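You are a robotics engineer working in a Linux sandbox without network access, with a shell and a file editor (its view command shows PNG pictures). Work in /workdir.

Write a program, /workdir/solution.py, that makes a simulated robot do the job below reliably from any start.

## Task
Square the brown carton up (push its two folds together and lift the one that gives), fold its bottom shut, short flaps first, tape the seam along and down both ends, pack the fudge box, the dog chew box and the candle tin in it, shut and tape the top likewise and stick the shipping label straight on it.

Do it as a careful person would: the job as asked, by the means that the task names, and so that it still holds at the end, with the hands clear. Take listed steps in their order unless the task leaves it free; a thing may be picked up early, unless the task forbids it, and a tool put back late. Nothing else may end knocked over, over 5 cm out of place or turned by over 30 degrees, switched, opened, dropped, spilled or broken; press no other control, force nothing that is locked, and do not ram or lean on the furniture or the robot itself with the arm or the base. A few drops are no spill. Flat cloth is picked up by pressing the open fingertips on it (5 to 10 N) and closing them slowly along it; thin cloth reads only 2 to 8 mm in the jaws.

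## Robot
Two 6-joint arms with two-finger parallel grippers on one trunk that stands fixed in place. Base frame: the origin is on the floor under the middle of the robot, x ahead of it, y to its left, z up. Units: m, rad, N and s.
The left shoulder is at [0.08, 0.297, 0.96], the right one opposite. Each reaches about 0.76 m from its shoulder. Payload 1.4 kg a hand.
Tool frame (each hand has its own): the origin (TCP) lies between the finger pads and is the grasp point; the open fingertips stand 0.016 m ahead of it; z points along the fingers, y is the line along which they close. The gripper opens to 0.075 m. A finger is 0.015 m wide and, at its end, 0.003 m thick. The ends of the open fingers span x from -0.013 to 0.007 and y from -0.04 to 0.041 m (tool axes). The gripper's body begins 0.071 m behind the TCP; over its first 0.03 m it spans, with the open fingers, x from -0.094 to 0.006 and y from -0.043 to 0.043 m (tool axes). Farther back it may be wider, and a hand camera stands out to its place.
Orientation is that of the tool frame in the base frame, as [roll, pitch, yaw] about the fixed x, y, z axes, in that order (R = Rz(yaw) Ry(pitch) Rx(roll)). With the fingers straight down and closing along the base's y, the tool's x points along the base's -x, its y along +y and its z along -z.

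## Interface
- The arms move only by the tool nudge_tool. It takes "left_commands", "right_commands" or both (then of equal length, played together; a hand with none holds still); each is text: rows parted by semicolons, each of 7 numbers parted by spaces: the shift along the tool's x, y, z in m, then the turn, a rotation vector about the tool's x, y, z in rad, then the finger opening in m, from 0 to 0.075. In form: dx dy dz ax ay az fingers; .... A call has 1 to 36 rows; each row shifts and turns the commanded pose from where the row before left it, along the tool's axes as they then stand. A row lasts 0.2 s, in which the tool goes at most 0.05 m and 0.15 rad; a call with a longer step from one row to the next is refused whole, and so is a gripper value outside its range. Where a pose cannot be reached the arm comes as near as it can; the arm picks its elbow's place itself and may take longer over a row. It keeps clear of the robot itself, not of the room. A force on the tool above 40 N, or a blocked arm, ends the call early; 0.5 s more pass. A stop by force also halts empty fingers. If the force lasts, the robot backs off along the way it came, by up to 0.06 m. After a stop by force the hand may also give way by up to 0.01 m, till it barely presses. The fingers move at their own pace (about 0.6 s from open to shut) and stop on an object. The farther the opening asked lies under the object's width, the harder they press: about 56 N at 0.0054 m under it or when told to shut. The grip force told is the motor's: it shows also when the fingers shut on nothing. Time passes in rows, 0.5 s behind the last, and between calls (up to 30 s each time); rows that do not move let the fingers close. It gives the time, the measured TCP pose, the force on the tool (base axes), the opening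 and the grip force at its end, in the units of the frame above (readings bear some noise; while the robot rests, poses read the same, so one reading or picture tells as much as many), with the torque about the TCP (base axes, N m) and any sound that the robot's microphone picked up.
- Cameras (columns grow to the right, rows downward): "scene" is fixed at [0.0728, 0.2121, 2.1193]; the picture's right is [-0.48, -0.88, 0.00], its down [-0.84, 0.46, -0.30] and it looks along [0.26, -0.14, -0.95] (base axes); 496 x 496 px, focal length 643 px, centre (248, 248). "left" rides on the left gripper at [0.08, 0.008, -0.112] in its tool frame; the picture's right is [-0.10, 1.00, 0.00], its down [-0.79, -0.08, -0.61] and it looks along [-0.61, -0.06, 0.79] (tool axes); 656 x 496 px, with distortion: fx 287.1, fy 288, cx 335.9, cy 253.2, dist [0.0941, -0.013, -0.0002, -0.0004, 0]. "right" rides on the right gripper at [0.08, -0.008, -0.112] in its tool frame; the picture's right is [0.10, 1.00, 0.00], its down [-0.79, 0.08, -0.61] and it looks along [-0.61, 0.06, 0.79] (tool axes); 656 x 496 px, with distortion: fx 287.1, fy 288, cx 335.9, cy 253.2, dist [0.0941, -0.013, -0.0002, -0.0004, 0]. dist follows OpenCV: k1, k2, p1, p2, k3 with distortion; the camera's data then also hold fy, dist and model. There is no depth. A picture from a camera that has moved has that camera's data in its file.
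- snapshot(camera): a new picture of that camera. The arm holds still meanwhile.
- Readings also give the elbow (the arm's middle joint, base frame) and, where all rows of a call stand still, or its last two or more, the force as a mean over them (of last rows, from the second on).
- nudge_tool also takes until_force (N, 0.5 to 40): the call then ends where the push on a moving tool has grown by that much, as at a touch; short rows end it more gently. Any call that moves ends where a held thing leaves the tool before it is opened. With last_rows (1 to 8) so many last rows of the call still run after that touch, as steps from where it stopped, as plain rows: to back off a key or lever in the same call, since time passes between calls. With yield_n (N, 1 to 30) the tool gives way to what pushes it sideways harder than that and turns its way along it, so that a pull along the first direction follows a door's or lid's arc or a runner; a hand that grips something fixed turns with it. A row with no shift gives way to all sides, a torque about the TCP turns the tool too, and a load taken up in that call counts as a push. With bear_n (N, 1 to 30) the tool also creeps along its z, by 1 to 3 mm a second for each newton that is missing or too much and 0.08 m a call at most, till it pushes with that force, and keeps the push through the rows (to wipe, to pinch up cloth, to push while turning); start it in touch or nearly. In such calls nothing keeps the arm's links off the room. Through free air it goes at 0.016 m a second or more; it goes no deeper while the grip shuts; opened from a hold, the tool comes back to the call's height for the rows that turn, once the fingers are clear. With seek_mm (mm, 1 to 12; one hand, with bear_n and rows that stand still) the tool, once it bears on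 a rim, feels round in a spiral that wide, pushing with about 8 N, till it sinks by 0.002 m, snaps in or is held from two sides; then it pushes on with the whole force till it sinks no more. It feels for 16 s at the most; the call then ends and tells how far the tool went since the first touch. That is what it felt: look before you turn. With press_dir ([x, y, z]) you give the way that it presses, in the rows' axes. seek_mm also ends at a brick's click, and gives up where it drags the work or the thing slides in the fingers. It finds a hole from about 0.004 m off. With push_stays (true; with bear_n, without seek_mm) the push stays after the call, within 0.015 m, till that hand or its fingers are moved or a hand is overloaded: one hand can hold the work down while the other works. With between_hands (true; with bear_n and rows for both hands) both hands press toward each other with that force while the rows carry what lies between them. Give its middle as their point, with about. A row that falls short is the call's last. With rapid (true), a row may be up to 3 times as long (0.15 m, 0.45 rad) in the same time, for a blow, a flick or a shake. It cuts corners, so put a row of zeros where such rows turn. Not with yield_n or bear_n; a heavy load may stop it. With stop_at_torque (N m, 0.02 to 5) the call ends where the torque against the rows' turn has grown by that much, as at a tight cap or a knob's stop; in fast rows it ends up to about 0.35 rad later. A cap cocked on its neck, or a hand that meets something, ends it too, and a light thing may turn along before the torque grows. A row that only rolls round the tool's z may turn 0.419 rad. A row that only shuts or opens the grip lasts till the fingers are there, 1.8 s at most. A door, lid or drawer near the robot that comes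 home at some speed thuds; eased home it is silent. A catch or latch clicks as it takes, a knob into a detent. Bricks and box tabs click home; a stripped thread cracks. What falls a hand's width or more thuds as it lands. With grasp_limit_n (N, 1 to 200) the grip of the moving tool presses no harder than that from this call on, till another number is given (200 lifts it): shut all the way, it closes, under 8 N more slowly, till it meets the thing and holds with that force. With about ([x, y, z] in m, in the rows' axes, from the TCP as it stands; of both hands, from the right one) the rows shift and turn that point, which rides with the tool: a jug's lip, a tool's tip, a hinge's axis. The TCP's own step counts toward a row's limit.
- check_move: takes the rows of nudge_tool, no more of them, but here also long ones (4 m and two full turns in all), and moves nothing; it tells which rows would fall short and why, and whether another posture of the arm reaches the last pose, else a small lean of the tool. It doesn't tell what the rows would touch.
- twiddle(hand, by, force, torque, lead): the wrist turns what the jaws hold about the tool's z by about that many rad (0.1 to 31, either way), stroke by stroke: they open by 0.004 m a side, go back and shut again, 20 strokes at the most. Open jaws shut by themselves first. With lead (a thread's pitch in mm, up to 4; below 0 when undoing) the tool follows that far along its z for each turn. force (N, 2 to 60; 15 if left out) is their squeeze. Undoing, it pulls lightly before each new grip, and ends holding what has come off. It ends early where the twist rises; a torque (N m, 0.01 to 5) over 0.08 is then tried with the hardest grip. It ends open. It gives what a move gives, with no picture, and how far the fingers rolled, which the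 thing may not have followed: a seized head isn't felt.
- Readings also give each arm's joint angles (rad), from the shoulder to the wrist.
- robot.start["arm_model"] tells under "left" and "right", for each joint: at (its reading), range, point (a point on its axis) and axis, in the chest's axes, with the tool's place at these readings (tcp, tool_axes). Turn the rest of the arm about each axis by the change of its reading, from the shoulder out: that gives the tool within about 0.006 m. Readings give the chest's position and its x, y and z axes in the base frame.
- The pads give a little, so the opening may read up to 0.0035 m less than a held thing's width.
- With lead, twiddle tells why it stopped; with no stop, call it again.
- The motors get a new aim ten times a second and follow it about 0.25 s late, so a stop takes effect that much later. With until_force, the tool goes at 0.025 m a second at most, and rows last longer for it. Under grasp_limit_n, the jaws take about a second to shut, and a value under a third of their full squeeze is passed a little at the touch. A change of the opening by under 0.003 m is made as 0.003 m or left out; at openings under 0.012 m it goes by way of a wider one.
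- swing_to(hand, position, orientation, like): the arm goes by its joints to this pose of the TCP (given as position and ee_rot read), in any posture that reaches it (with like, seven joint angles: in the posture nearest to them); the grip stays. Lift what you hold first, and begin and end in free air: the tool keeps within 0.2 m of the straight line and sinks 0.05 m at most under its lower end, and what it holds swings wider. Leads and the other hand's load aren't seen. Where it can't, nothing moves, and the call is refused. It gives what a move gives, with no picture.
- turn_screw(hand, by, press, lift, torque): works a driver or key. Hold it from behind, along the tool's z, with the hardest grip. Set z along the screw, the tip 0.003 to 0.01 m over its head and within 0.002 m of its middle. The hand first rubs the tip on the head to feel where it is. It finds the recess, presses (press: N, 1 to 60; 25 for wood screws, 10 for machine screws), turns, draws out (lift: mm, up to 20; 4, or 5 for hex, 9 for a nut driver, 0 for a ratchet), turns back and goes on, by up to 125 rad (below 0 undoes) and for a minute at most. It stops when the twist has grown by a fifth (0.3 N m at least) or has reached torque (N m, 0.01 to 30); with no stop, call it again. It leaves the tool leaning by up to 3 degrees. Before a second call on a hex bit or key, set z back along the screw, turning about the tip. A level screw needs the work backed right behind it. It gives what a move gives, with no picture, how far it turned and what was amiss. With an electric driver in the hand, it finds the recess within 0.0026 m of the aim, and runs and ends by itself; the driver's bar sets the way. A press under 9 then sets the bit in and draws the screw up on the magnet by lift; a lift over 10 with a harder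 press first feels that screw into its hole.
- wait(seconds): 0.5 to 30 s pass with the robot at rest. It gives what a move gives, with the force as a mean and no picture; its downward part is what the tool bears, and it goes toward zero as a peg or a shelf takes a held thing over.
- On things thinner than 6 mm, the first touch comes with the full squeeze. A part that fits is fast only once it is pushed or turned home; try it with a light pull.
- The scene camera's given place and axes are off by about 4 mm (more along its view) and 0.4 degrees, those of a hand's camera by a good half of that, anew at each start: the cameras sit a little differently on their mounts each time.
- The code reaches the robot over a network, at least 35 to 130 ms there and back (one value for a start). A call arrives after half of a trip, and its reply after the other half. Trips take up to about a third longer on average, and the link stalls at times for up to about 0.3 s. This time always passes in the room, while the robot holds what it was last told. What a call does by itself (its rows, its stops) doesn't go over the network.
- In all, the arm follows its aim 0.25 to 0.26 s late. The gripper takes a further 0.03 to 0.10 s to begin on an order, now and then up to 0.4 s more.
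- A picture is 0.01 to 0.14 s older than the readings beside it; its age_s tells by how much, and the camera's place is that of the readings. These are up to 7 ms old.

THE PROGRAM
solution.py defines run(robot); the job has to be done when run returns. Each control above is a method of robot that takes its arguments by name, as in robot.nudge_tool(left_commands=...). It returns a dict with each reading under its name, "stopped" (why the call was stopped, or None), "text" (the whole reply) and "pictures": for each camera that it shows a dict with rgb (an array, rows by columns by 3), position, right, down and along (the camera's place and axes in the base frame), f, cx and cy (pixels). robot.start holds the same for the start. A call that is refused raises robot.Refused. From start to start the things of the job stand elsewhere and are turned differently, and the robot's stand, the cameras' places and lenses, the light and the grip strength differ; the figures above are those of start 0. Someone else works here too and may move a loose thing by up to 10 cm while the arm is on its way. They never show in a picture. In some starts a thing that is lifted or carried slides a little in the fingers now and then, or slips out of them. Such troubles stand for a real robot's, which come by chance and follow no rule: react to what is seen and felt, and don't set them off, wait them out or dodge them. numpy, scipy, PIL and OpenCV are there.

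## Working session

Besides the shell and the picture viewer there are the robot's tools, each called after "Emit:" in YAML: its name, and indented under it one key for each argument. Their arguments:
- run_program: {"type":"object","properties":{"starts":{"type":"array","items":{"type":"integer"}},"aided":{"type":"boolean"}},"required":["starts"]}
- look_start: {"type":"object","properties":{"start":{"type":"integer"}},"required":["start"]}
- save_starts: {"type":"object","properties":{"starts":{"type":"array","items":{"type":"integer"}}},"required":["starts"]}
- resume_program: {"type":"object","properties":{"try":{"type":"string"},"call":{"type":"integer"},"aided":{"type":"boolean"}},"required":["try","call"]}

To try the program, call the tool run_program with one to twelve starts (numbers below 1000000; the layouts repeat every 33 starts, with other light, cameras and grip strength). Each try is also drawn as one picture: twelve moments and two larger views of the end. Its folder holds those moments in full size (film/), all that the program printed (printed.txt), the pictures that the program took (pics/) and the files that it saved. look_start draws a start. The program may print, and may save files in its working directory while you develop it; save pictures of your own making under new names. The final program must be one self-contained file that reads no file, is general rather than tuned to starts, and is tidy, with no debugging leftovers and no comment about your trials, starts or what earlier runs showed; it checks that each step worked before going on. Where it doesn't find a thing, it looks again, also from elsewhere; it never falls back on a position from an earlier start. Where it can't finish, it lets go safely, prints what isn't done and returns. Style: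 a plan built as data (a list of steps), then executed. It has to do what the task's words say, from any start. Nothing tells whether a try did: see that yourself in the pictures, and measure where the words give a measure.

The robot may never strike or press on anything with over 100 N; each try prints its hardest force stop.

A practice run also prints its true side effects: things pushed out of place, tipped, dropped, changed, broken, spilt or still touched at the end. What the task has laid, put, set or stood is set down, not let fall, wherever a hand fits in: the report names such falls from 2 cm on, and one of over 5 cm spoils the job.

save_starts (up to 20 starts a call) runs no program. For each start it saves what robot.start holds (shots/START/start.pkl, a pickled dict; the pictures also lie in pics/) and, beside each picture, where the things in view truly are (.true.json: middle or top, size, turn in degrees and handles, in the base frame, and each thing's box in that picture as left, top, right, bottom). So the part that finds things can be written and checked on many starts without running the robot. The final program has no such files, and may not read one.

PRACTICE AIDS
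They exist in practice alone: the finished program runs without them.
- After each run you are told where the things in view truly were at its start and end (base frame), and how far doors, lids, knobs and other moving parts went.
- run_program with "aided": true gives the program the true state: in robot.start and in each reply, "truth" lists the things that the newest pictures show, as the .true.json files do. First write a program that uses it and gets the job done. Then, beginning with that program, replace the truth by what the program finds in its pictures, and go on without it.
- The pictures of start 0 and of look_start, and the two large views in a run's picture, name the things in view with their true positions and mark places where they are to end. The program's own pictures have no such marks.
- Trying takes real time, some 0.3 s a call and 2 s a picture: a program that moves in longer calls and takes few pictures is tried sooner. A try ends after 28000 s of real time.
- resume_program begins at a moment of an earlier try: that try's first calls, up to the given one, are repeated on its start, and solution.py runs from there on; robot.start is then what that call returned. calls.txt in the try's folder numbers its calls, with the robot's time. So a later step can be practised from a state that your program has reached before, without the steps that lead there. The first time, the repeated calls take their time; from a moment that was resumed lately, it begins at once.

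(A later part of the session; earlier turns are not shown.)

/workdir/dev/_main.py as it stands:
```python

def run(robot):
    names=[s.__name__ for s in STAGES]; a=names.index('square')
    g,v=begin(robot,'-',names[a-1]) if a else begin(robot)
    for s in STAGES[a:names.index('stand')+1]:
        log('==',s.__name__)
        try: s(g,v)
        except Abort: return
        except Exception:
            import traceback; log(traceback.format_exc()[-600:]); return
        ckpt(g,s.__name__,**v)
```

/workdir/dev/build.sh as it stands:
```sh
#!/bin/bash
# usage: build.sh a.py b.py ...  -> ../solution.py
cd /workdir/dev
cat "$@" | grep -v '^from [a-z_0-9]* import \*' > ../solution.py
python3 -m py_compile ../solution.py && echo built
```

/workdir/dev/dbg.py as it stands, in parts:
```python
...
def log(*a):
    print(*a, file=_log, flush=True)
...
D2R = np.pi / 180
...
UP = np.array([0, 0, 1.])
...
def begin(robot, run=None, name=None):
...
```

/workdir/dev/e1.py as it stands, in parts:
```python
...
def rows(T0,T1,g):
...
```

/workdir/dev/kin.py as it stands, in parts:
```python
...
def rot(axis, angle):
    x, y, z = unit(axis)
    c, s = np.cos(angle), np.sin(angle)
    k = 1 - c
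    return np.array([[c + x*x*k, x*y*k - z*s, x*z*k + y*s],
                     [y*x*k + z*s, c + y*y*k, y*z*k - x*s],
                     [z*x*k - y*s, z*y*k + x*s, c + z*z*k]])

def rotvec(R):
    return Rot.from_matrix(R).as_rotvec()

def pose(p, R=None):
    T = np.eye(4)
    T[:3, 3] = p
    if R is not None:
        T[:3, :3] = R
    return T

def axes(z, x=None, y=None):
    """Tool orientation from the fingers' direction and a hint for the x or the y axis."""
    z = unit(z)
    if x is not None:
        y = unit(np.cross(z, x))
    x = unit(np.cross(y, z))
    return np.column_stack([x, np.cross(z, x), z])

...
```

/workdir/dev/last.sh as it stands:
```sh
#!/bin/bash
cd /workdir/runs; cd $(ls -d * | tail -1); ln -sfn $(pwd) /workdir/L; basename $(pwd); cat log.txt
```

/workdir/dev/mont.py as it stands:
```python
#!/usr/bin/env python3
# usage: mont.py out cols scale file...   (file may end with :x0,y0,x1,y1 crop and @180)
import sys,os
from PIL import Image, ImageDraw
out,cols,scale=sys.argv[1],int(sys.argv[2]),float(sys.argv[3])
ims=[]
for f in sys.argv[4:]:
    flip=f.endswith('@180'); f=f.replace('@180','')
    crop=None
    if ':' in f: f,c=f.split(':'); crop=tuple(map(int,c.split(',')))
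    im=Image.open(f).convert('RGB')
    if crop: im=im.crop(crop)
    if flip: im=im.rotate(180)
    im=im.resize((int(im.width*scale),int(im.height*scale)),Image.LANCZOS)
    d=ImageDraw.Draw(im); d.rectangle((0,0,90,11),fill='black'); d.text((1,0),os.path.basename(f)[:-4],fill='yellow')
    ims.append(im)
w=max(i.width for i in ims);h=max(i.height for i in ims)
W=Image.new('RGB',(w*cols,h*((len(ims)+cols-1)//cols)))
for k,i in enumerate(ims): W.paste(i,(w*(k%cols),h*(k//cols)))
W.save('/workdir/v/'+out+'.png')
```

Emit:
run_program:
  starts: [11]
  aided: true

```text
start 11: the program ran to its end; ended at 31 s after 15 calls; force stops 0; side effects: parcel back bottom is still touched; parcel right bottom is still touched; picture: runs/025_start11/film.png
truly, at the start (base frame, m): brown carton middle [0.425, -0.005, 0.75], turned -90.0 degrees; fudge box middle [0.31, 0.24, 0.766], turned -86.0 degrees; brown carton inside top [0.38, -0.005, 0.836], turned -90.0 degrees; dog chew box middle [0.418, 0.236, 0.768], turned -146.0 degrees; candle tin middle [0.315, -0.355, 0.768], turned -90.0 degrees; shipping label middle [0.545, 0.26, 0.823], turned -90.0 degrees; brown carton left bottom flap middle [0.335, 0.03, 0.757], turned to 0.0 degrees (shut 90.0, open 0.0); brown carton back bottom flap middle [0.331, -0.175, 0.76], turned to 0.0 degrees (shut 90.0, open 0.0); brown carton front bottom flap middle [0.331, -0.005, 0.75], turned to 0.0 degrees (shut 90.0, open 0.0); brown carton left wall middle [0.425, 0.03, 0.757], turned to 2.0 degrees (shut 90.0, open 0.0); label feeder middle [0.571, 0.26, 0.785], turned -90.0 degrees; brown carton right bottom flap middle [0.335, -0.21, 0.753], turned to -0.0 degrees (shut 90.0, open 0.0); brown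 carton back wall middle [0.425, -0.175, 0.76], turned to 178.0 degrees (shut 90.0, open 0.0); brown carton left top flap middle [0.515, 0.03, 0.757], turned to 0.0 degrees (shut 90.0, open 0.0); grey packing board middle [0.45, -0.09, 0.744], turned -90.0 degrees; brown carton right wall middle [0.425, -0.21, 0.753], turned to 2.0 degrees (shut 90.0, open 0.0)
truly, at the end (base frame, m): brown carton middle [0.536, -0.095, 0.75], turned -109.0 degrees; fudge box middle [0.31, 0.24, 0.766], turned -86.0 degrees; brown carton inside top [0.494, -0.08, 0.836], turned -109.0 degrees; dog chew box middle [0.418, 0.236, 0.768], turned -146.0 degrees; candle tin middle [0.315, -0.355, 0.768], turned -90.0 degrees; shipping label middle [0.545, 0.26, 0.823], turned -90.0 degrees; brown carton right bottom flap middle [0.388, -0.25, 0.792], turned to -0.3 degrees (shut 90.0, open 0.0); brown carton back bottom flap middle [0.399, -0.204, 0.837], turned to 2.0 degrees (shut 90.0, open 0.0); brown carton left bottom flap middle [0.466, -0.021, 0.796], turned to 0.0 degrees (shut 90.0, open 0.0); brown carton front bottom flap middle [0.447, -0.064, 0.75], turned to 0.7 degrees (shut 90.0, open 0.0); brown carton right wall middle [0.473, -0.279, 0.792], turned to 29.9 degrees (shut 90.0, open 0.0); grey packing board middle [0.45, -0.091, 0.744], turned -90.0 degrees; brown carton back wall middle [0.488, -0.234, 0.838], turned to 150.1 degrees (shut 90.0, open 0.0); brown carton left wall middle [0.551, -0.05, 0.796], turned to 29.9 degrees (shut 90.0, open 0.0); red tape gun middle [0.439, -0.466, 0.777], turned 10.0 degrees; brown carton right top flap middle [0.558, -0.308, 0.792], turned to -0.0 degrees (shut 90.0, open 0.0)
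truly, parts that move: brown carton left bottom flap turns from 90 (shut) to 0 (open) degrees: 0 at the start, 0 to 0 on the way, 0 at the end; brown carton back bottom flap turns from 90 (shut) to 0 (open) degrees: 0 at the start, 0 to 2 on the way, 2 at the end; brown carton front bottom flap turns from 90 (shut) to 0 (open) degrees: 0 at the start, 0 to 0.7 on the way, 0.7 at the end; brown carton left wall turns from 90 (shut) to 0 (open) degrees: 2 at the start, 2 to 133.8 on the way, 29.9 at the end; brown carton right bottom flap turns from 90 (shut) to 0 (open) degrees: -0 at the start, -0.3 to -0 on the way, -0.3 at the end; brown carton back wall turns from 90 (shut) to 0 (open) degrees: 178 at the start, 46.2 to 178 on the way, 150.1 at the end; brown carton left top flap turns from 90 (shut) to 0 (open) degrees: 0 at the start, 0 to 0 on the way, 0 at the end; brown carton right wall turns from 90 (shut) to 0 (open) degrees: 2 at the start, 2 to 133.8 on the way, 29.9 at the end
```

```bash
cd /workdir; dev/last.sh | cut -c1-300;  python3 dev/mont.py a 4 0.8 L/0*.png
```

```text
025_start11
== square
in t6 C[425,-5,750 y-90 t0] L[545,260,823 y-90 t0] Fu[310,240,766 y-86 t0] Do[418,236,768 y-146 t0] Ti[315,-355,768 y-90 t0] bb=0 lb=0 rb=0 bt=0 ft=0 lt=0 rt=0 W=2
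sq t12 C[420,-7,751 y-92 t0] W=90
shift t16 C[476,-104,750 y-88 t0] W=92
CKPT square call 6
== further
tilt t17 C[477,-112,750 y-90 t0] W=94 |l 476,26,765 e3,6,-1 r1,0,1 F0,1,1 w0.0 |r 479,-225,924 e0,-5,-1 r-1,0,0 F3,0,3 w0.0
W110 t19 C[476,-112,751 y-91 t0] W=109 |l 476,26,765 e3,6,0 r1,0,1 F0,1,1 w0.0 |r 478,-183,916 e-2,-6,1 r-1,0,0 F-2,-2,0 w0.0
W120 t20 C[477,-114,751 y-90 t1] W=118 |l 476,26,765 e3,6,0 r1,0,1 F0,2,0 w0.0 |r 480,-163,907 e0,-13,4 r-2,0,0 F3,-2,1 w0.0
W128 t21 C[478,-128,757 y-90 t3] W=134 |l 476,26,765 e3,7,0 r1,0,1 F1,1,0 w0.0 |r 480,-145,892 e0,-14,3 r-3,0,0 F-7,-5,-1 w0.0
back t26 C[478,-124,750 y-90 t0] G[439,-466,777 y10 t0] fb=0 W=67
CKPT further call 13
== pinch
  lean right 358,-277,828 0mm 7deg
  extra {'right hand out of reach, approached as far as the arm can': "row 18 (row 18: the arm would meet the robot's body; short by 0.011 m and 0.017 rad)"}
ABORT row 18 (row 18: the arm would meet the robot's body; short by 0.011 m and 0.017 rad) t31 C[536,-95,750 y-109 t0] bb=2 fb=1 W=30 |l 326,-37,833 e0,0,0 r0,0,0 F0,4,1 w49.8 |r 328,-288,844 e0,0,0 r0,0,0 F-1,-1,1 w49.8
```

View /workdir/v/a.png

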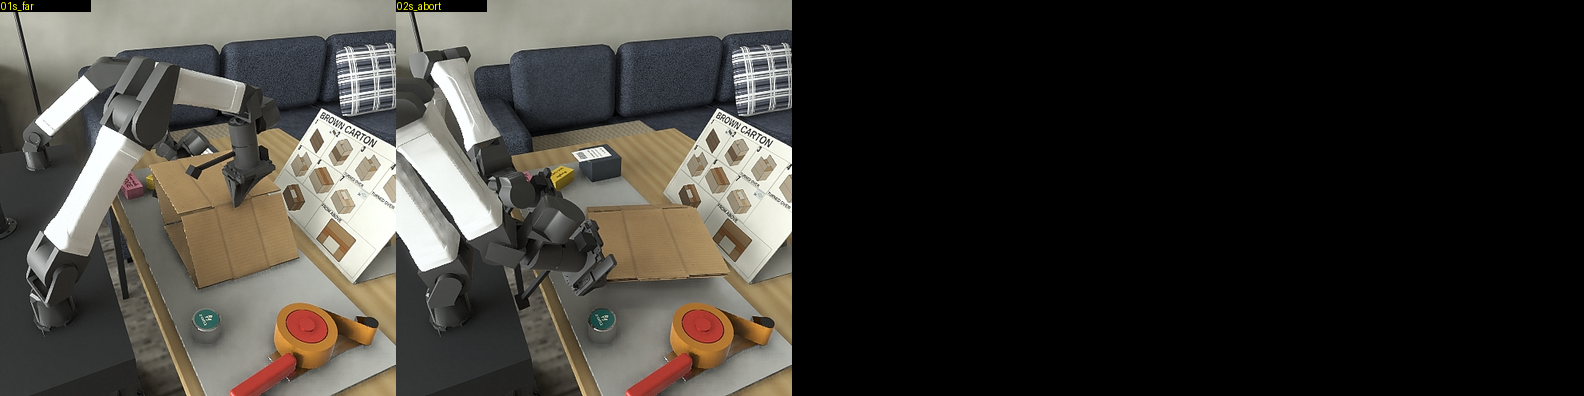

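```bash
cd /workdir/dev
cat > e9.py <<'E'
from dbg import *
def Rb(b,psi,s): return rot(UP,-s*psi*D2R)@axes([np.cos(b*D2R),0,-np.sin(b*D2R)],y=[0,1,0])
def run(robot):
    g,v=begin(robot)
    def chk(h,Ts):
        c=g.cmd[h]; rows=[]
        for T in Ts:
            D=np.linalg.inv(c)@T; c=T
            rows.append(' '.join('%.5f'%x for x in (*D[:3,3],*rotvec(D[:3,:3]),.05)))
        return robot.check_move(**{h+'_commands':';'.join(rows)})['text']
    import re
    xs=np.arange(.42,.26,-.005)
    for h,s,ys in (('right',-1,(-.28,-.2,-.12)),('left',1,(.04,))):
      for y in ys:
        for psi in (0,30):
          out=''
          for b,z in ((15,.83),(25,.83),(25,.86),(35,.83),(35,.86),(50,.86)):
            t=chk(h,[pose([.42,y,.95],Rb(50,0,s))]+[pose([x,y,z],Rb(b,psi,s)) for x in xs])
            m=re.search(r'row (\d+): ([^;]*)',t)
            out+=' b%d/%d:%s'%(b,z*100,'ok' if not m else '%.3f%s'%(xs[max(0,int(m.group(1))-2)],'B' if 'body' in m.group(2) else 'j'))
          log(h,y,psi,out)
    log(t[:400])
E
./build.sh kin.py rig.py dbg.py e9.py; python3 - <<'E'
import pickle,numpy as np
d=pickle.load(open('/workdir/runs/020_start11/03s_end.pkl','rb')); p=d['pic']
def ray(u,v,z):
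    d=np.array(p['along'])+np.array(p['right'])*(u-p['cx'])/p['f']+np.array(p['down'])*(v-p['cy'])/p['f']; o=np.array(p['position']); return (o+d*(z-o[2])/d[2]).round(3)
for u,v in ((345,222),(458,320)): print(u,v,ray(u,v,.74))
import glob
for f in glob.glob('/workdir/runs/01[345]*/*.pkl'):
    d=pickle.load(open(f,'rb'))
    for t in d.get('truth') or []:
        if 'leaflet' in t['name']: print(t); raise SystemExit
E
```

```text
built
345 222 [0.789 0.142 0.74 ]
458 320 [ 0.779 -0.292  0.74 ]
```

Emit:
run_program:
  starts: [11]

```text
start 11: the program ran to its end; ended at 3 s after 48 calls; force stops 0; side effects: none; picture: runs/026_start11/film.png
truly, at the start (base frame, m): brown carton middle [0.425, -0.005, 0.75], turned -90.0 degrees; fudge box middle [0.31, 0.24, 0.766], turned -86.0 degrees; brown carton inside top [0.38, -0.005, 0.836], turned -90.0 degrees; dog chew box middle [0.418, 0.236, 0.768], turned -146.0 degrees; candle tin middle [0.315, -0.355, 0.768], turned -90.0 degrees; shipping label middle [0.545, 0.26, 0.823], turned -90.0 degrees; brown carton left bottom flap middle [0.335, 0.03, 0.757], turned to 0.0 degrees (shut 90.0, open 0.0); brown carton back bottom flap middle [0.331, -0.175, 0.76], turned to 0.0 degrees (shut 90.0, open 0.0); brown carton front bottom flap middle [0.331, -0.005, 0.75], turned to 0.0 degrees (shut 90.0, open 0.0); brown carton left wall middle [0.425, 0.03, 0.757], turned to 2.0 degrees (shut 90.0, open 0.0); label feeder middle [0.571, 0.26, 0.785], turned -90.0 degrees; brown carton right bottom flap middle [0.335, -0.21, 0.753], turned to -0.0 degrees (shut 90.0, open 0.0); brown carton back wall middle [0.425, -0.175, 0.76], turned to 178.0 degrees (shut 90.0, open 0.0); brown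 carton left top flap middle [0.515, 0.03, 0.757], turned to 0.0 degrees (shut 90.0, open 0.0); grey packing board middle [0.45, -0.09, 0.744], turned -90.0 degrees; brown carton right wall middle [0.425, -0.21, 0.753], turned to 2.0 degrees (shut 90.0, open 0.0)
truly, at the end (base frame, m): brown carton middle [0.425, -0.005, 0.75], turned -90.0 degrees; fudge box middle [0.31, 0.24, 0.766], turned -86.0 degrees; brown carton inside top [0.38, -0.005, 0.836], turned -90.0 degrees; dog chew box middle [0.418, 0.236, 0.768], turned -146.0 degrees; candle tin middle [0.315, -0.355, 0.768], turned -90.0 degrees; shipping label middle [0.545, 0.26, 0.823], turned -90.0 degrees; brown carton left bottom flap middle [0.335, 0.03, 0.757], turned to 0.0 degrees (shut 90.0, open 0.0); brown carton back bottom flap middle [0.331, -0.175, 0.76], turned to 0.0 degrees (shut 90.0, open 0.0); brown carton front bottom flap middle [0.331, -0.005, 0.75], turned to 0.0 degrees (shut 90.0, open 0.0); brown carton left wall middle [0.425, 0.03, 0.757], turned to 2.0 degrees (shut 90.0, open 0.0); label feeder middle [0.571, 0.26, 0.785], turned -90.0 degrees; brown carton right bottom flap middle [0.335, -0.21, 0.753], turned to -0.0 degrees (shut 90.0, open 0.0); brown carton back wall middle [0.425, -0.175, 0.76], turned to 178.0 degrees (shut 90.0, open 0.0); brown carton left top flap middle [0.515, 0.03, 0.757], turned to 0.0 degrees (shut 90.0, open 0.0); grey packing board middle [0.45, -0.09, 0.744], turned -90.0 degrees; brown carton right wall middle [0.425, -0.21, 0.753], turned to 2.0 degrees (shut 90.0, open 0.0)
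truly, parts that move: brown carton left bottom flap turns from 90 (shut) to 0 (open) degrees: 0 at the start, 0 to 0 on the way, 0 at the end; brown carton back bottom flap turns from 90 (shut) to 0 (open) degrees: 0 at the start, 0 to 0 on the way, 0 at the end; brown carton front bottom flap turns from 90 (shut) to 0 (open) degrees: 0 at the start, 0 to 0 on the way, 0 at the end; brown carton left wall turns from 90 (shut) to 0 (open) degrees: 2 at the start, 2 to 2 on the way, 2 at the end; brown carton right bottom flap turns from 90 (shut) to 0 (open) degrees: -0 at the start, -0 to -0 on the way, -0 at the end; brown carton back wall turns from 90 (shut) to 0 (open) degrees: 178 at the start, 178 to 178 on the way, 178 at the end; brown carton left top flap turns from 90 (shut) to 0 (open) degrees: 0 at the start, 0 to 0 on the way, 0 at the end; brown carton right wall turns from 90 (shut) to 0 (open) degrees: 2 at the start, 2 to 2 on the way, 2 at the end
```

```bash
cd /workdir; dev/last.sh | cut -c1-400
```

```text
026_start11
right -0.28 0  b15/83:0.420j b25/83:0.355j b25/86:0.340j b35/83:0.320B b35/86:0.320B b50/86:ok
right -0.28 30  b15/83:0.345j b25/83:0.320j b25/86:0.300j b35/83:0.300B b35/86:0.300B b50/86:ok
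right -0.2 0  b15/83:0.380j b25/83:0.315j b25/86:0.315B b35/83:0.320B b35/86:0.320B b50/86:ok
right -0.2 30  b15/83:0.390j b25/83:0.330j b25/86:0.320j b35/83:0.300B b35/86:0.300B b50/86:ok
right -0.12 0  b15/83:0.300B b25/83:0.315B b25/86:0.315B b35/83:0.320B b35/86:0.320B b50/86:ok
right -0.12 30  b15/83:0.375j b25/83:0.295B b25/86:0.295B b35/83:0.300B b35/86:0.300B b50/86:ok
left 0.04 0  b15/83:0.420j b25/83:0.420j b25/86:0.420j b35/83:0.420j b35/86:0.420j b50/86:0.420j
left 0.04 30  b15/83:0.420j b25/83:0.420j b25/86:0.420j b35/83:0.420j b35/86:0.420j b50/86:0.420j
left hand would fall short: row 1 (row 1: the arm would meet the other arm; short by 0.006 m and 0.017 rad; another posture of the arm reaches the last pose)
```

```bash
cd /workdir; ls dev; ls
```

```text
_main.py
build.sh
dbg.py
e1.py
e10.py
e2.py
e3.py
e4.py
e5.py
e6.py
e7.py
e8.py
e9.py
geo.py
go.sh
kin.py
last.sh
log.txt
mont.py
p1.py
rig.py
t0.py
t1.py
t2.py
t3.py
t4.py
L
__pycache__
dev
pics
runs
shots
solution.py
start0
v
```

```bash
cd /workdir/dev; cat kin.py rig.py dbg.py go.sh last.sh
```

```text
import numpy as np
from scipy.spatial.transform import Rotation as Rot

def unit(v):
    v = np.asarray(v, float)
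    return v / np.linalg.norm(v)

def rot(axis, angle):
    x, y, z = unit(axis)
    c, s = np.cos(angle), np.sin(angle)
    k = 1 - c
    return np.array([[c + x*x*k, x*y*k - z*s, x*z*k + y*s],
                     [y*x*k + z*s, c + y*y*k, y*z*k - x*s],
                     [z*x*k - y*s, z*y*k + x*s, c + z*z*k]])

def rotvec(R):
    return Rot.from_matrix(R).as_rotvec()

def pose(p, R=None):
    T = np.eye(4)
    T[:3, 3] = p
    if R is not None:
        T[:3, :3] = R
    return T

def axes(z, x=None, y=None):
    """Tool orientation from the fingers' direction and a hint for the x or the y axis."""
    z = unit(z)
    if x is not None:
        y = unit(np.cross(z, x))
    x = unit(np.cross(y, z))
    return np.column_stack([x, np.cross(z, x), z])

JOINTS = (0, 1, 3, 4, 5, 6)

class Arm:
    def __init__(self, start, hand):
        m = start["arm_model"][hand]
        chest = np.array(start["chest position"])
        self.at = np.array([m["at"][j] for j in JOINTS])
        self.lo, self.hi = np.array([m["range"][j] for j in JOINTS]).T
        self.points = np.array([m["point"][j] for j in JOINTS]) + chest
        self.dirs = np.array([unit(m["axis"][j]) for j in JOINTS])
        self.home = pose(np.array(m["tcp"]) + chest, Rot.from_matrix(np.array(m["tool_axes"]).T).as_matrix())

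    def chain(self, q):
        R, t = np.eye(3), np.zeros(3)
        pts, dirs = [], []
        for p, a, d in zip(self.points, self.dirs, q - self.at):
            pts.append(R @ p + t)
            dirs.append(R @ a)
            Q = rot(a, d)
            t = t + R @ (p - Q @ p)
            R = R @ Q
        return pose(t, R) @ self.home, np.array(pts), np.array(dirs)

    def fk(self, q):
        return self.chain(q)[0]

    def jac(self, q):
        T, pts, dirs = self.chain(q)
        return T, np.vstack([np.cross(dirs, T[:3, 3] - pts).T, dirs.T])

    def ik(self, T, q, margin=0.0, iters=40, lever=0.25):
        """Joint angles for a pose; lever weighs a radian of turn against a metre of shift."""
        lo, hi = self.lo + margin, self.hi - margin
        q = np.clip(q, lo, hi)
        w = np.array([1, 1, 1, lever, lever, lever])
        for _ in range(iters):
            F, J = self.jac(q)
            e = np.r_[T[:3, 3] - F[:3, 3], rotvec(T[:3, :3] @ F[:3, :3].T)] * w
            if np.linalg.norm(e) < 5e-5:
                break
            J = J * w[:, None]
            for _ in range(2):
                dq = np.linalg.solve(J.T @ J + 2e-5 * np.eye(6), J.T @ e)
                J[:, ((q <= lo) & (dq < 0)) | ((q >= hi) & (dq > 0))] = 0
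            if np.abs(dq).max() < 1e-4:
                break
            q = np.clip(q + dq * min(1, 0.4 / np.abs(dq).max()), lo, hi)
        return q, float(np.linalg.norm(e))

    def nearest(self, T, q):
        """The pose itself if it is in reach, else the same place with the tool leaning."""
        q, miss = self.ik(T, q, margin=0.02)
        if miss < 3e-4:
            return T, q
        q, _ = self.ik(T, q, margin=0.02, lever=0.02)
        return self.fk(q), q
from kin import *
HANDS = ("left", "right")
OPEN = 0.075

def between(A, B, s):
    R = A[:3, :3] @ Rot.from_rotvec(s * rotvec(A[:3, :3].T @ B[:3, :3])).as_matrix()
    return pose(A[:3, 3] + s * (B[:3, 3] - A[:3, 3]), R)

def gap(A, B):
    return np.linalg.norm(B[:3, 3] - A[:3, 3]), np.linalg.norm(rotvec(A[:3, :3].T @ B[:3, :3]))

def shifted(T, d):
    return pose(T[:3, 3] + d, T[:3, :3])

class Rig:
    def __init__(self, robot):
        self.robot = robot
        self.last = robot.start
        self.arm = {h: Arm(robot.start, h) for h in HANDS}
        self.cmd = {h: self.at(h) for h in HANDS}
        self.grip = {h: OPEN for h in HANDS}

    def at(self, hand):
        r = self.last
        return pose(r[hand + "_position"], Rot.from_euler("xyz", r[hand + "_ee_rot"]).as_matrix())

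    def joints(self, hand):
        return np.array(self.last[hand + "_joint angles"])[list(JOINTS)]

    def width(self, hand):
        return self.last[hand + "_width"]

    def force(self, hand):
        return np.array(self.last.get(hand + "_mean force", self.last[hand + "_contact_force"]))

    def move(self, step=0.035, turn=0.13, grip=None, rest=0, **kw):
        paths = {h: kw.pop(h) for h in HANDS if h in kw}
        paths = {h: list(p) if isinstance(p, list) else [p] for h, p in paths.items()}
        self.grip.update(grip or {})
        rows = {h: [] for h in paths}
        prev = {h: self.cmd[h] for h in paths}
        for k in range(len(next(iter(paths.values())))):
            gaps = [gap(prev[h], paths[h][k]) for h in paths]
            n = int(np.ceil(max(1, *[max(d / step, a / turn) for d, a in gaps]) - 1e-9))
            for h in paths:
                rows[h] += [between(prev[h], paths[h][k], (i + 1) / n) for i in range(n)]
                prev[h] = paths[h][k]
        for h in paths:
            rows[h] += [prev[h]] * rest
        for h in paths:
            q = self.joints(h)
            for i, T in enumerate(rows[h]):
                rows[h][i], q = self.arm[h].nearest(T, q)
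            self.note(h, paths[h][-1], rows[h][-1])
        prev, fine = dict(self.cmd), {h: [] for h in paths}
        for k in range(len(next(iter(rows.values())))):
            n = int(max(max(d / 0.048, a / 0.145) for d, a in (gap(prev[h], rows[h][k]) for h in paths))) + 1
            for h in paths:
                fine[h] += [between(prev[h], rows[h][k], (i + 1) / n) for i in range(n)]
                prev[h] = rows[h][k]
        rows = fine
        total = len(next(iter(rows.values())))
        size = int(np.ceil(total / np.ceil(total / 36)))
        for k in range(0, total, size):
            text = {}
            for h in paths:
                lines = []
                for T in rows[h][k:k + size]:
                    D = np.linalg.inv(self.cmd[h]) @ T
                    lines.append(" ".join("%.6f" % v for v in (*D[:3, 3], *rotvec(D[:3, :3]), self.grip[h])))
                    self.cmd[h] = T
                text[h + "_commands"] = ";".join(lines)
            self.last = self.robot.nudge_tool(**text, **kw)
            why = self.last["stopped"] or next((v for k, v in self.last.items() if "out of reach" in k), None)
            if why:
                for h in paths:
                    self.cmd[h] = self.at(h)
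                return why

    def note(self, *a):
        pass

    def jaws(self, **kw):
        grip = {h: kw.pop(h) for h in HANDS if h in kw}
        return self.move(grip=grip, **{h: self.cmd[h] for h in grip}, **kw)

    def wait(self, seconds):
        self.last = self.robot.wait(seconds=seconds)

    def snap(self, camera):
        self.shot = self.robot.snapshot(camera=camera)
        return self.shot["pictures"][camera]
from rig import *
import pickle, os, json, cv2
np.set_printoptions(precision=4, suppress=True, linewidth=170)
_log = open('log.txt', 'w')
def log(*a):
    print(*a, file=_log, flush=True)
_n = [0]
TRUTH = {}
def upd(r):
    for t in r.get('truth', []) or []:
        TRUTH[t['name']] = t
    return {t['name']: t for t in r.get('truth', []) or []}
def pic(g, cam, tag):
    p = g.snap(cam)
    _n[0] += 1
    name = '%02d%s_%s' % (_n[0], cam[0], tag)
    cv2.imwrite(name + '.png', p['rgb'][..., ::-1])
    pickle.dump(dict(pic=p, truth=g.shot.get('truth'), last={k: v for k, v in g.last.items() if k not in ('pictures', 'truth')}), open(name + '.pkl', 'wb'))
    upd(g.shot)
    return p
_prev = {}
def ints(v, k=1):
    return ','.join('%d' % round(x * k) for x in v)
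def state(g, tag, hands=HANDS):
    T = upd(g.last)
    s = '%s t%.0f' % (tag, g.last['clock'])
    if g.last.get('stopped'): s += ' STOP(' + str(g.last['stopped'])[8:60] + ')'
    for k in g.last:
        if 'sound' in k or 'heard' in k or 'micro' in k: s += ' %s=%s' % (k, g.last[k])
    def changed(key, text):
        if _prev.get(key) != text:
            _prev[key] = text
            return ' ' + key + text
        return ''
    for key, n in (('C', 'brown carton'), ('G', 'red tape gun'), ('L', 'shipping label'), ('Fu', 'fudge box'), ('Do', 'dog chew box'), ('Ti', 'candle tin')):
        c = T.get(n)
        if c: s += changed(key, '[%s y%.0f t%s]' % (ints(c['centre'], 1000), c.get('yaw'), c.get('tilt')))
    for n, t in sorted(T.items(), key=lambda a: a[0].split()[::-1]):
        if 'now' in t and 'back wall' not in n:
            w = n.split()[2:]
            s += changed(''.join(x[0] for x in w[:2]) if len(w) == 3 else 'W', '=%d' % round(t['now']))
    for h in hands:
        M, C = g.at(h), g.cmd[h]
        s += ' |%s %s e%s r%s F%s w%.1f' % (h[0], ints(M[:3, 3], 1000), ints(M[:3, 3] - C[:3, 3], 1000), ints(np.degrees(rotvec(M[:3, :3] @ C[:3, :3].T))), ints(g.force(h)), g.width(h) * 1000)
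    log(s)
def tip(p, R, ahead=0.016):
    return pose(np.asarray(p, float) - R[:, 2] * ahead, R)
D2R = np.pi / 180
DOWN = axes([0, 0, -1], y=[0, 1, 0])
BOARD = 0.748

import glob
UP = np.array([0, 0, 1.])
class Proxy:
    def __init__(self, robot):
        self.r = robot; self.Refused = robot.Refused; self.start = dict(robot.start); self.n = 0
    def __getattr__(self, name):
        f = getattr(self.r, name)
        def call(**kw):
            self.n += 1
            return f(**kw)
        return call
def key(r):
    return (round(r['clock'], 1), tuple(r['left_position']), tuple(r['right_position']))
CK = {}
def ckpt(g, name, **v):
    CK[name] = dict(clock=g.last['clock'], pos=np.r_[g.last['left_position'], g.last['right_position']], cmd=dict(g.cmd), grip=dict(g.grip), v=v, n=g.robot.n, truth=dict(TRUTH))
    pickle.dump(CK, open('ck.pkl', 'wb'))
    log('CKPT', name, 'call', g.robot.n)
def begin(robot, run=None, name=None):
    robot = Proxy(robot)
    if 'arm_model' not in robot.start or run:
        s0 = pickle.load(open('/workdir/shots/0/start.pkl', 'rb'))
        robot.start['arm_model'] = s0['arm_model']; robot.start['chest position'] = s0['chest position']
    g = Rig(robot)
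    v = {}
    if run:
        c = pickle.load(open(glob.glob('/workdir/runs/%s*/ck.pkl' % run)[0], 'rb'))[name]
        g.cmd, g.grip, v, robot.n = c['cmd'], c['grip'], c['v'], c['n']
        TRUTH.update(c['truth'])
        log('resumed', g.last['clock'], c['clock'], ints(np.r_[g.last['left_position'], g.last['right_position']] - c['pos'], 1000))
    upd(robot.start)
    return g, v
class Abort(Exception): pass
_move = Rig.move
def _checked(self, **kw):
    why = _move(self, **kw)
    if why and not any(k in kw for k in ('until_force', 'stop_at_torque')):
        state(self, 'ABORT ' + str(why)[:150]); pic(self, 'scene', 'abort'); raise Abort()
    return why
Rig.move = _checked
def _note(self, h, A, B):
    d, a = gap(A, B)
    if d > .002 or a > .03: log('  lean', h, ints(A[:3, 3], 1000), '%.0fmm %.0fdeg' % (d * 1000, np.degrees(a)))
Rig.note = _note

def aim(eye, target, xh=(0, 0, -1)):
    """tool pose whose camera at eye sees target in the free upper part of the picture"""
    eye = np.array(eye, float)
    R = axes(np.array(target) - eye, x=xh) @ rot([0, 1, 0], 14 * D2R)
    return pose(eye - R @ [0.08, 0, -0.112], R)
def settle(g, h, T, n=2):
    for _ in range(n):
        M, C = g.at(h), g.cmd[h]
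        g.move(**{h: pose(C[:3, 3] + T[:3, 3] - M[:3, 3], T[:3, :3] @ M[:3, :3].T @ C[:3, :3])}, rest=1)
    C = g.cmd[h]
    dp, dR = C[:3, 3] - T[:3, 3], C[:3, :3] @ T[:3, :3].T
    return lambda X: pose(X[:3, 3] + dp, dR @ X[:3, :3])
_known = set(['stopped', 'text', 'clock', 'chest position', 'chest axes', 'truth', 'pictures'] + [h + k for h in HANDS for k in ('_position', '_ee_rot', '_contact_force', '_mean force', '_moment', '_width', '_gripper_force', '_joint angles', '_elbow', " joints allow a turn about the tool's z of")])
_getattr = Proxy.__getattr__
def _noisy(self, name):
    f = _getattr(self, name)
    def call(**kw):
        r = f(**kw)
        if name in ('nudge_tool', 'wait', 'swing_to'):
            ex = {k: v for k, v in r.items() if k not in _known}
            if ex: log('  extra', str(ex)[:330])
        return r
    return call
Proxy.__getattr__ = _noisy
#!/bin/bash
# go.sh file.py RUN FROM TO : build a dev program that runs stages FROM..TO
cd /workdir/dev
python3 - "$@" <<'P'
import sys,pickle,glob
f,run,a,b=sys.argv[1:5]
open('_main.py','w').write('''
def run(robot):
    names=[s.__name__ for s in STAGES]; a=names.index(%r)
    g,v=begin(robot,%r,names[a-1]) if a else begin(robot)
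    for s in STAGES[a:names.index(%r)+1]:
        log('==',s.__name__)
        try: s(g,v)
        except Abort: return
        except Exception:
            import traceback; log(traceback.format_exc()[-600:]); return
        ckpt(g,s.__name__,**v)
'''%(a,run,b))
if run!='-':
    d=glob.glob('/workdir/runs/%s*'%run)[0]
    print(d.split('/')[-1],{k:c['n'] for k,c in pickle.load(open(d+'/ck.pkl','rb')).items()})
P
./build.sh kin.py rig.py dbg.py $1 _main.py
#!/bin/bash
cd /workdir/runs; cd $(ls -d * | tail -1); ln -sfn $(pwd) /workdir/L; basename $(pwd); cat log.txt
```

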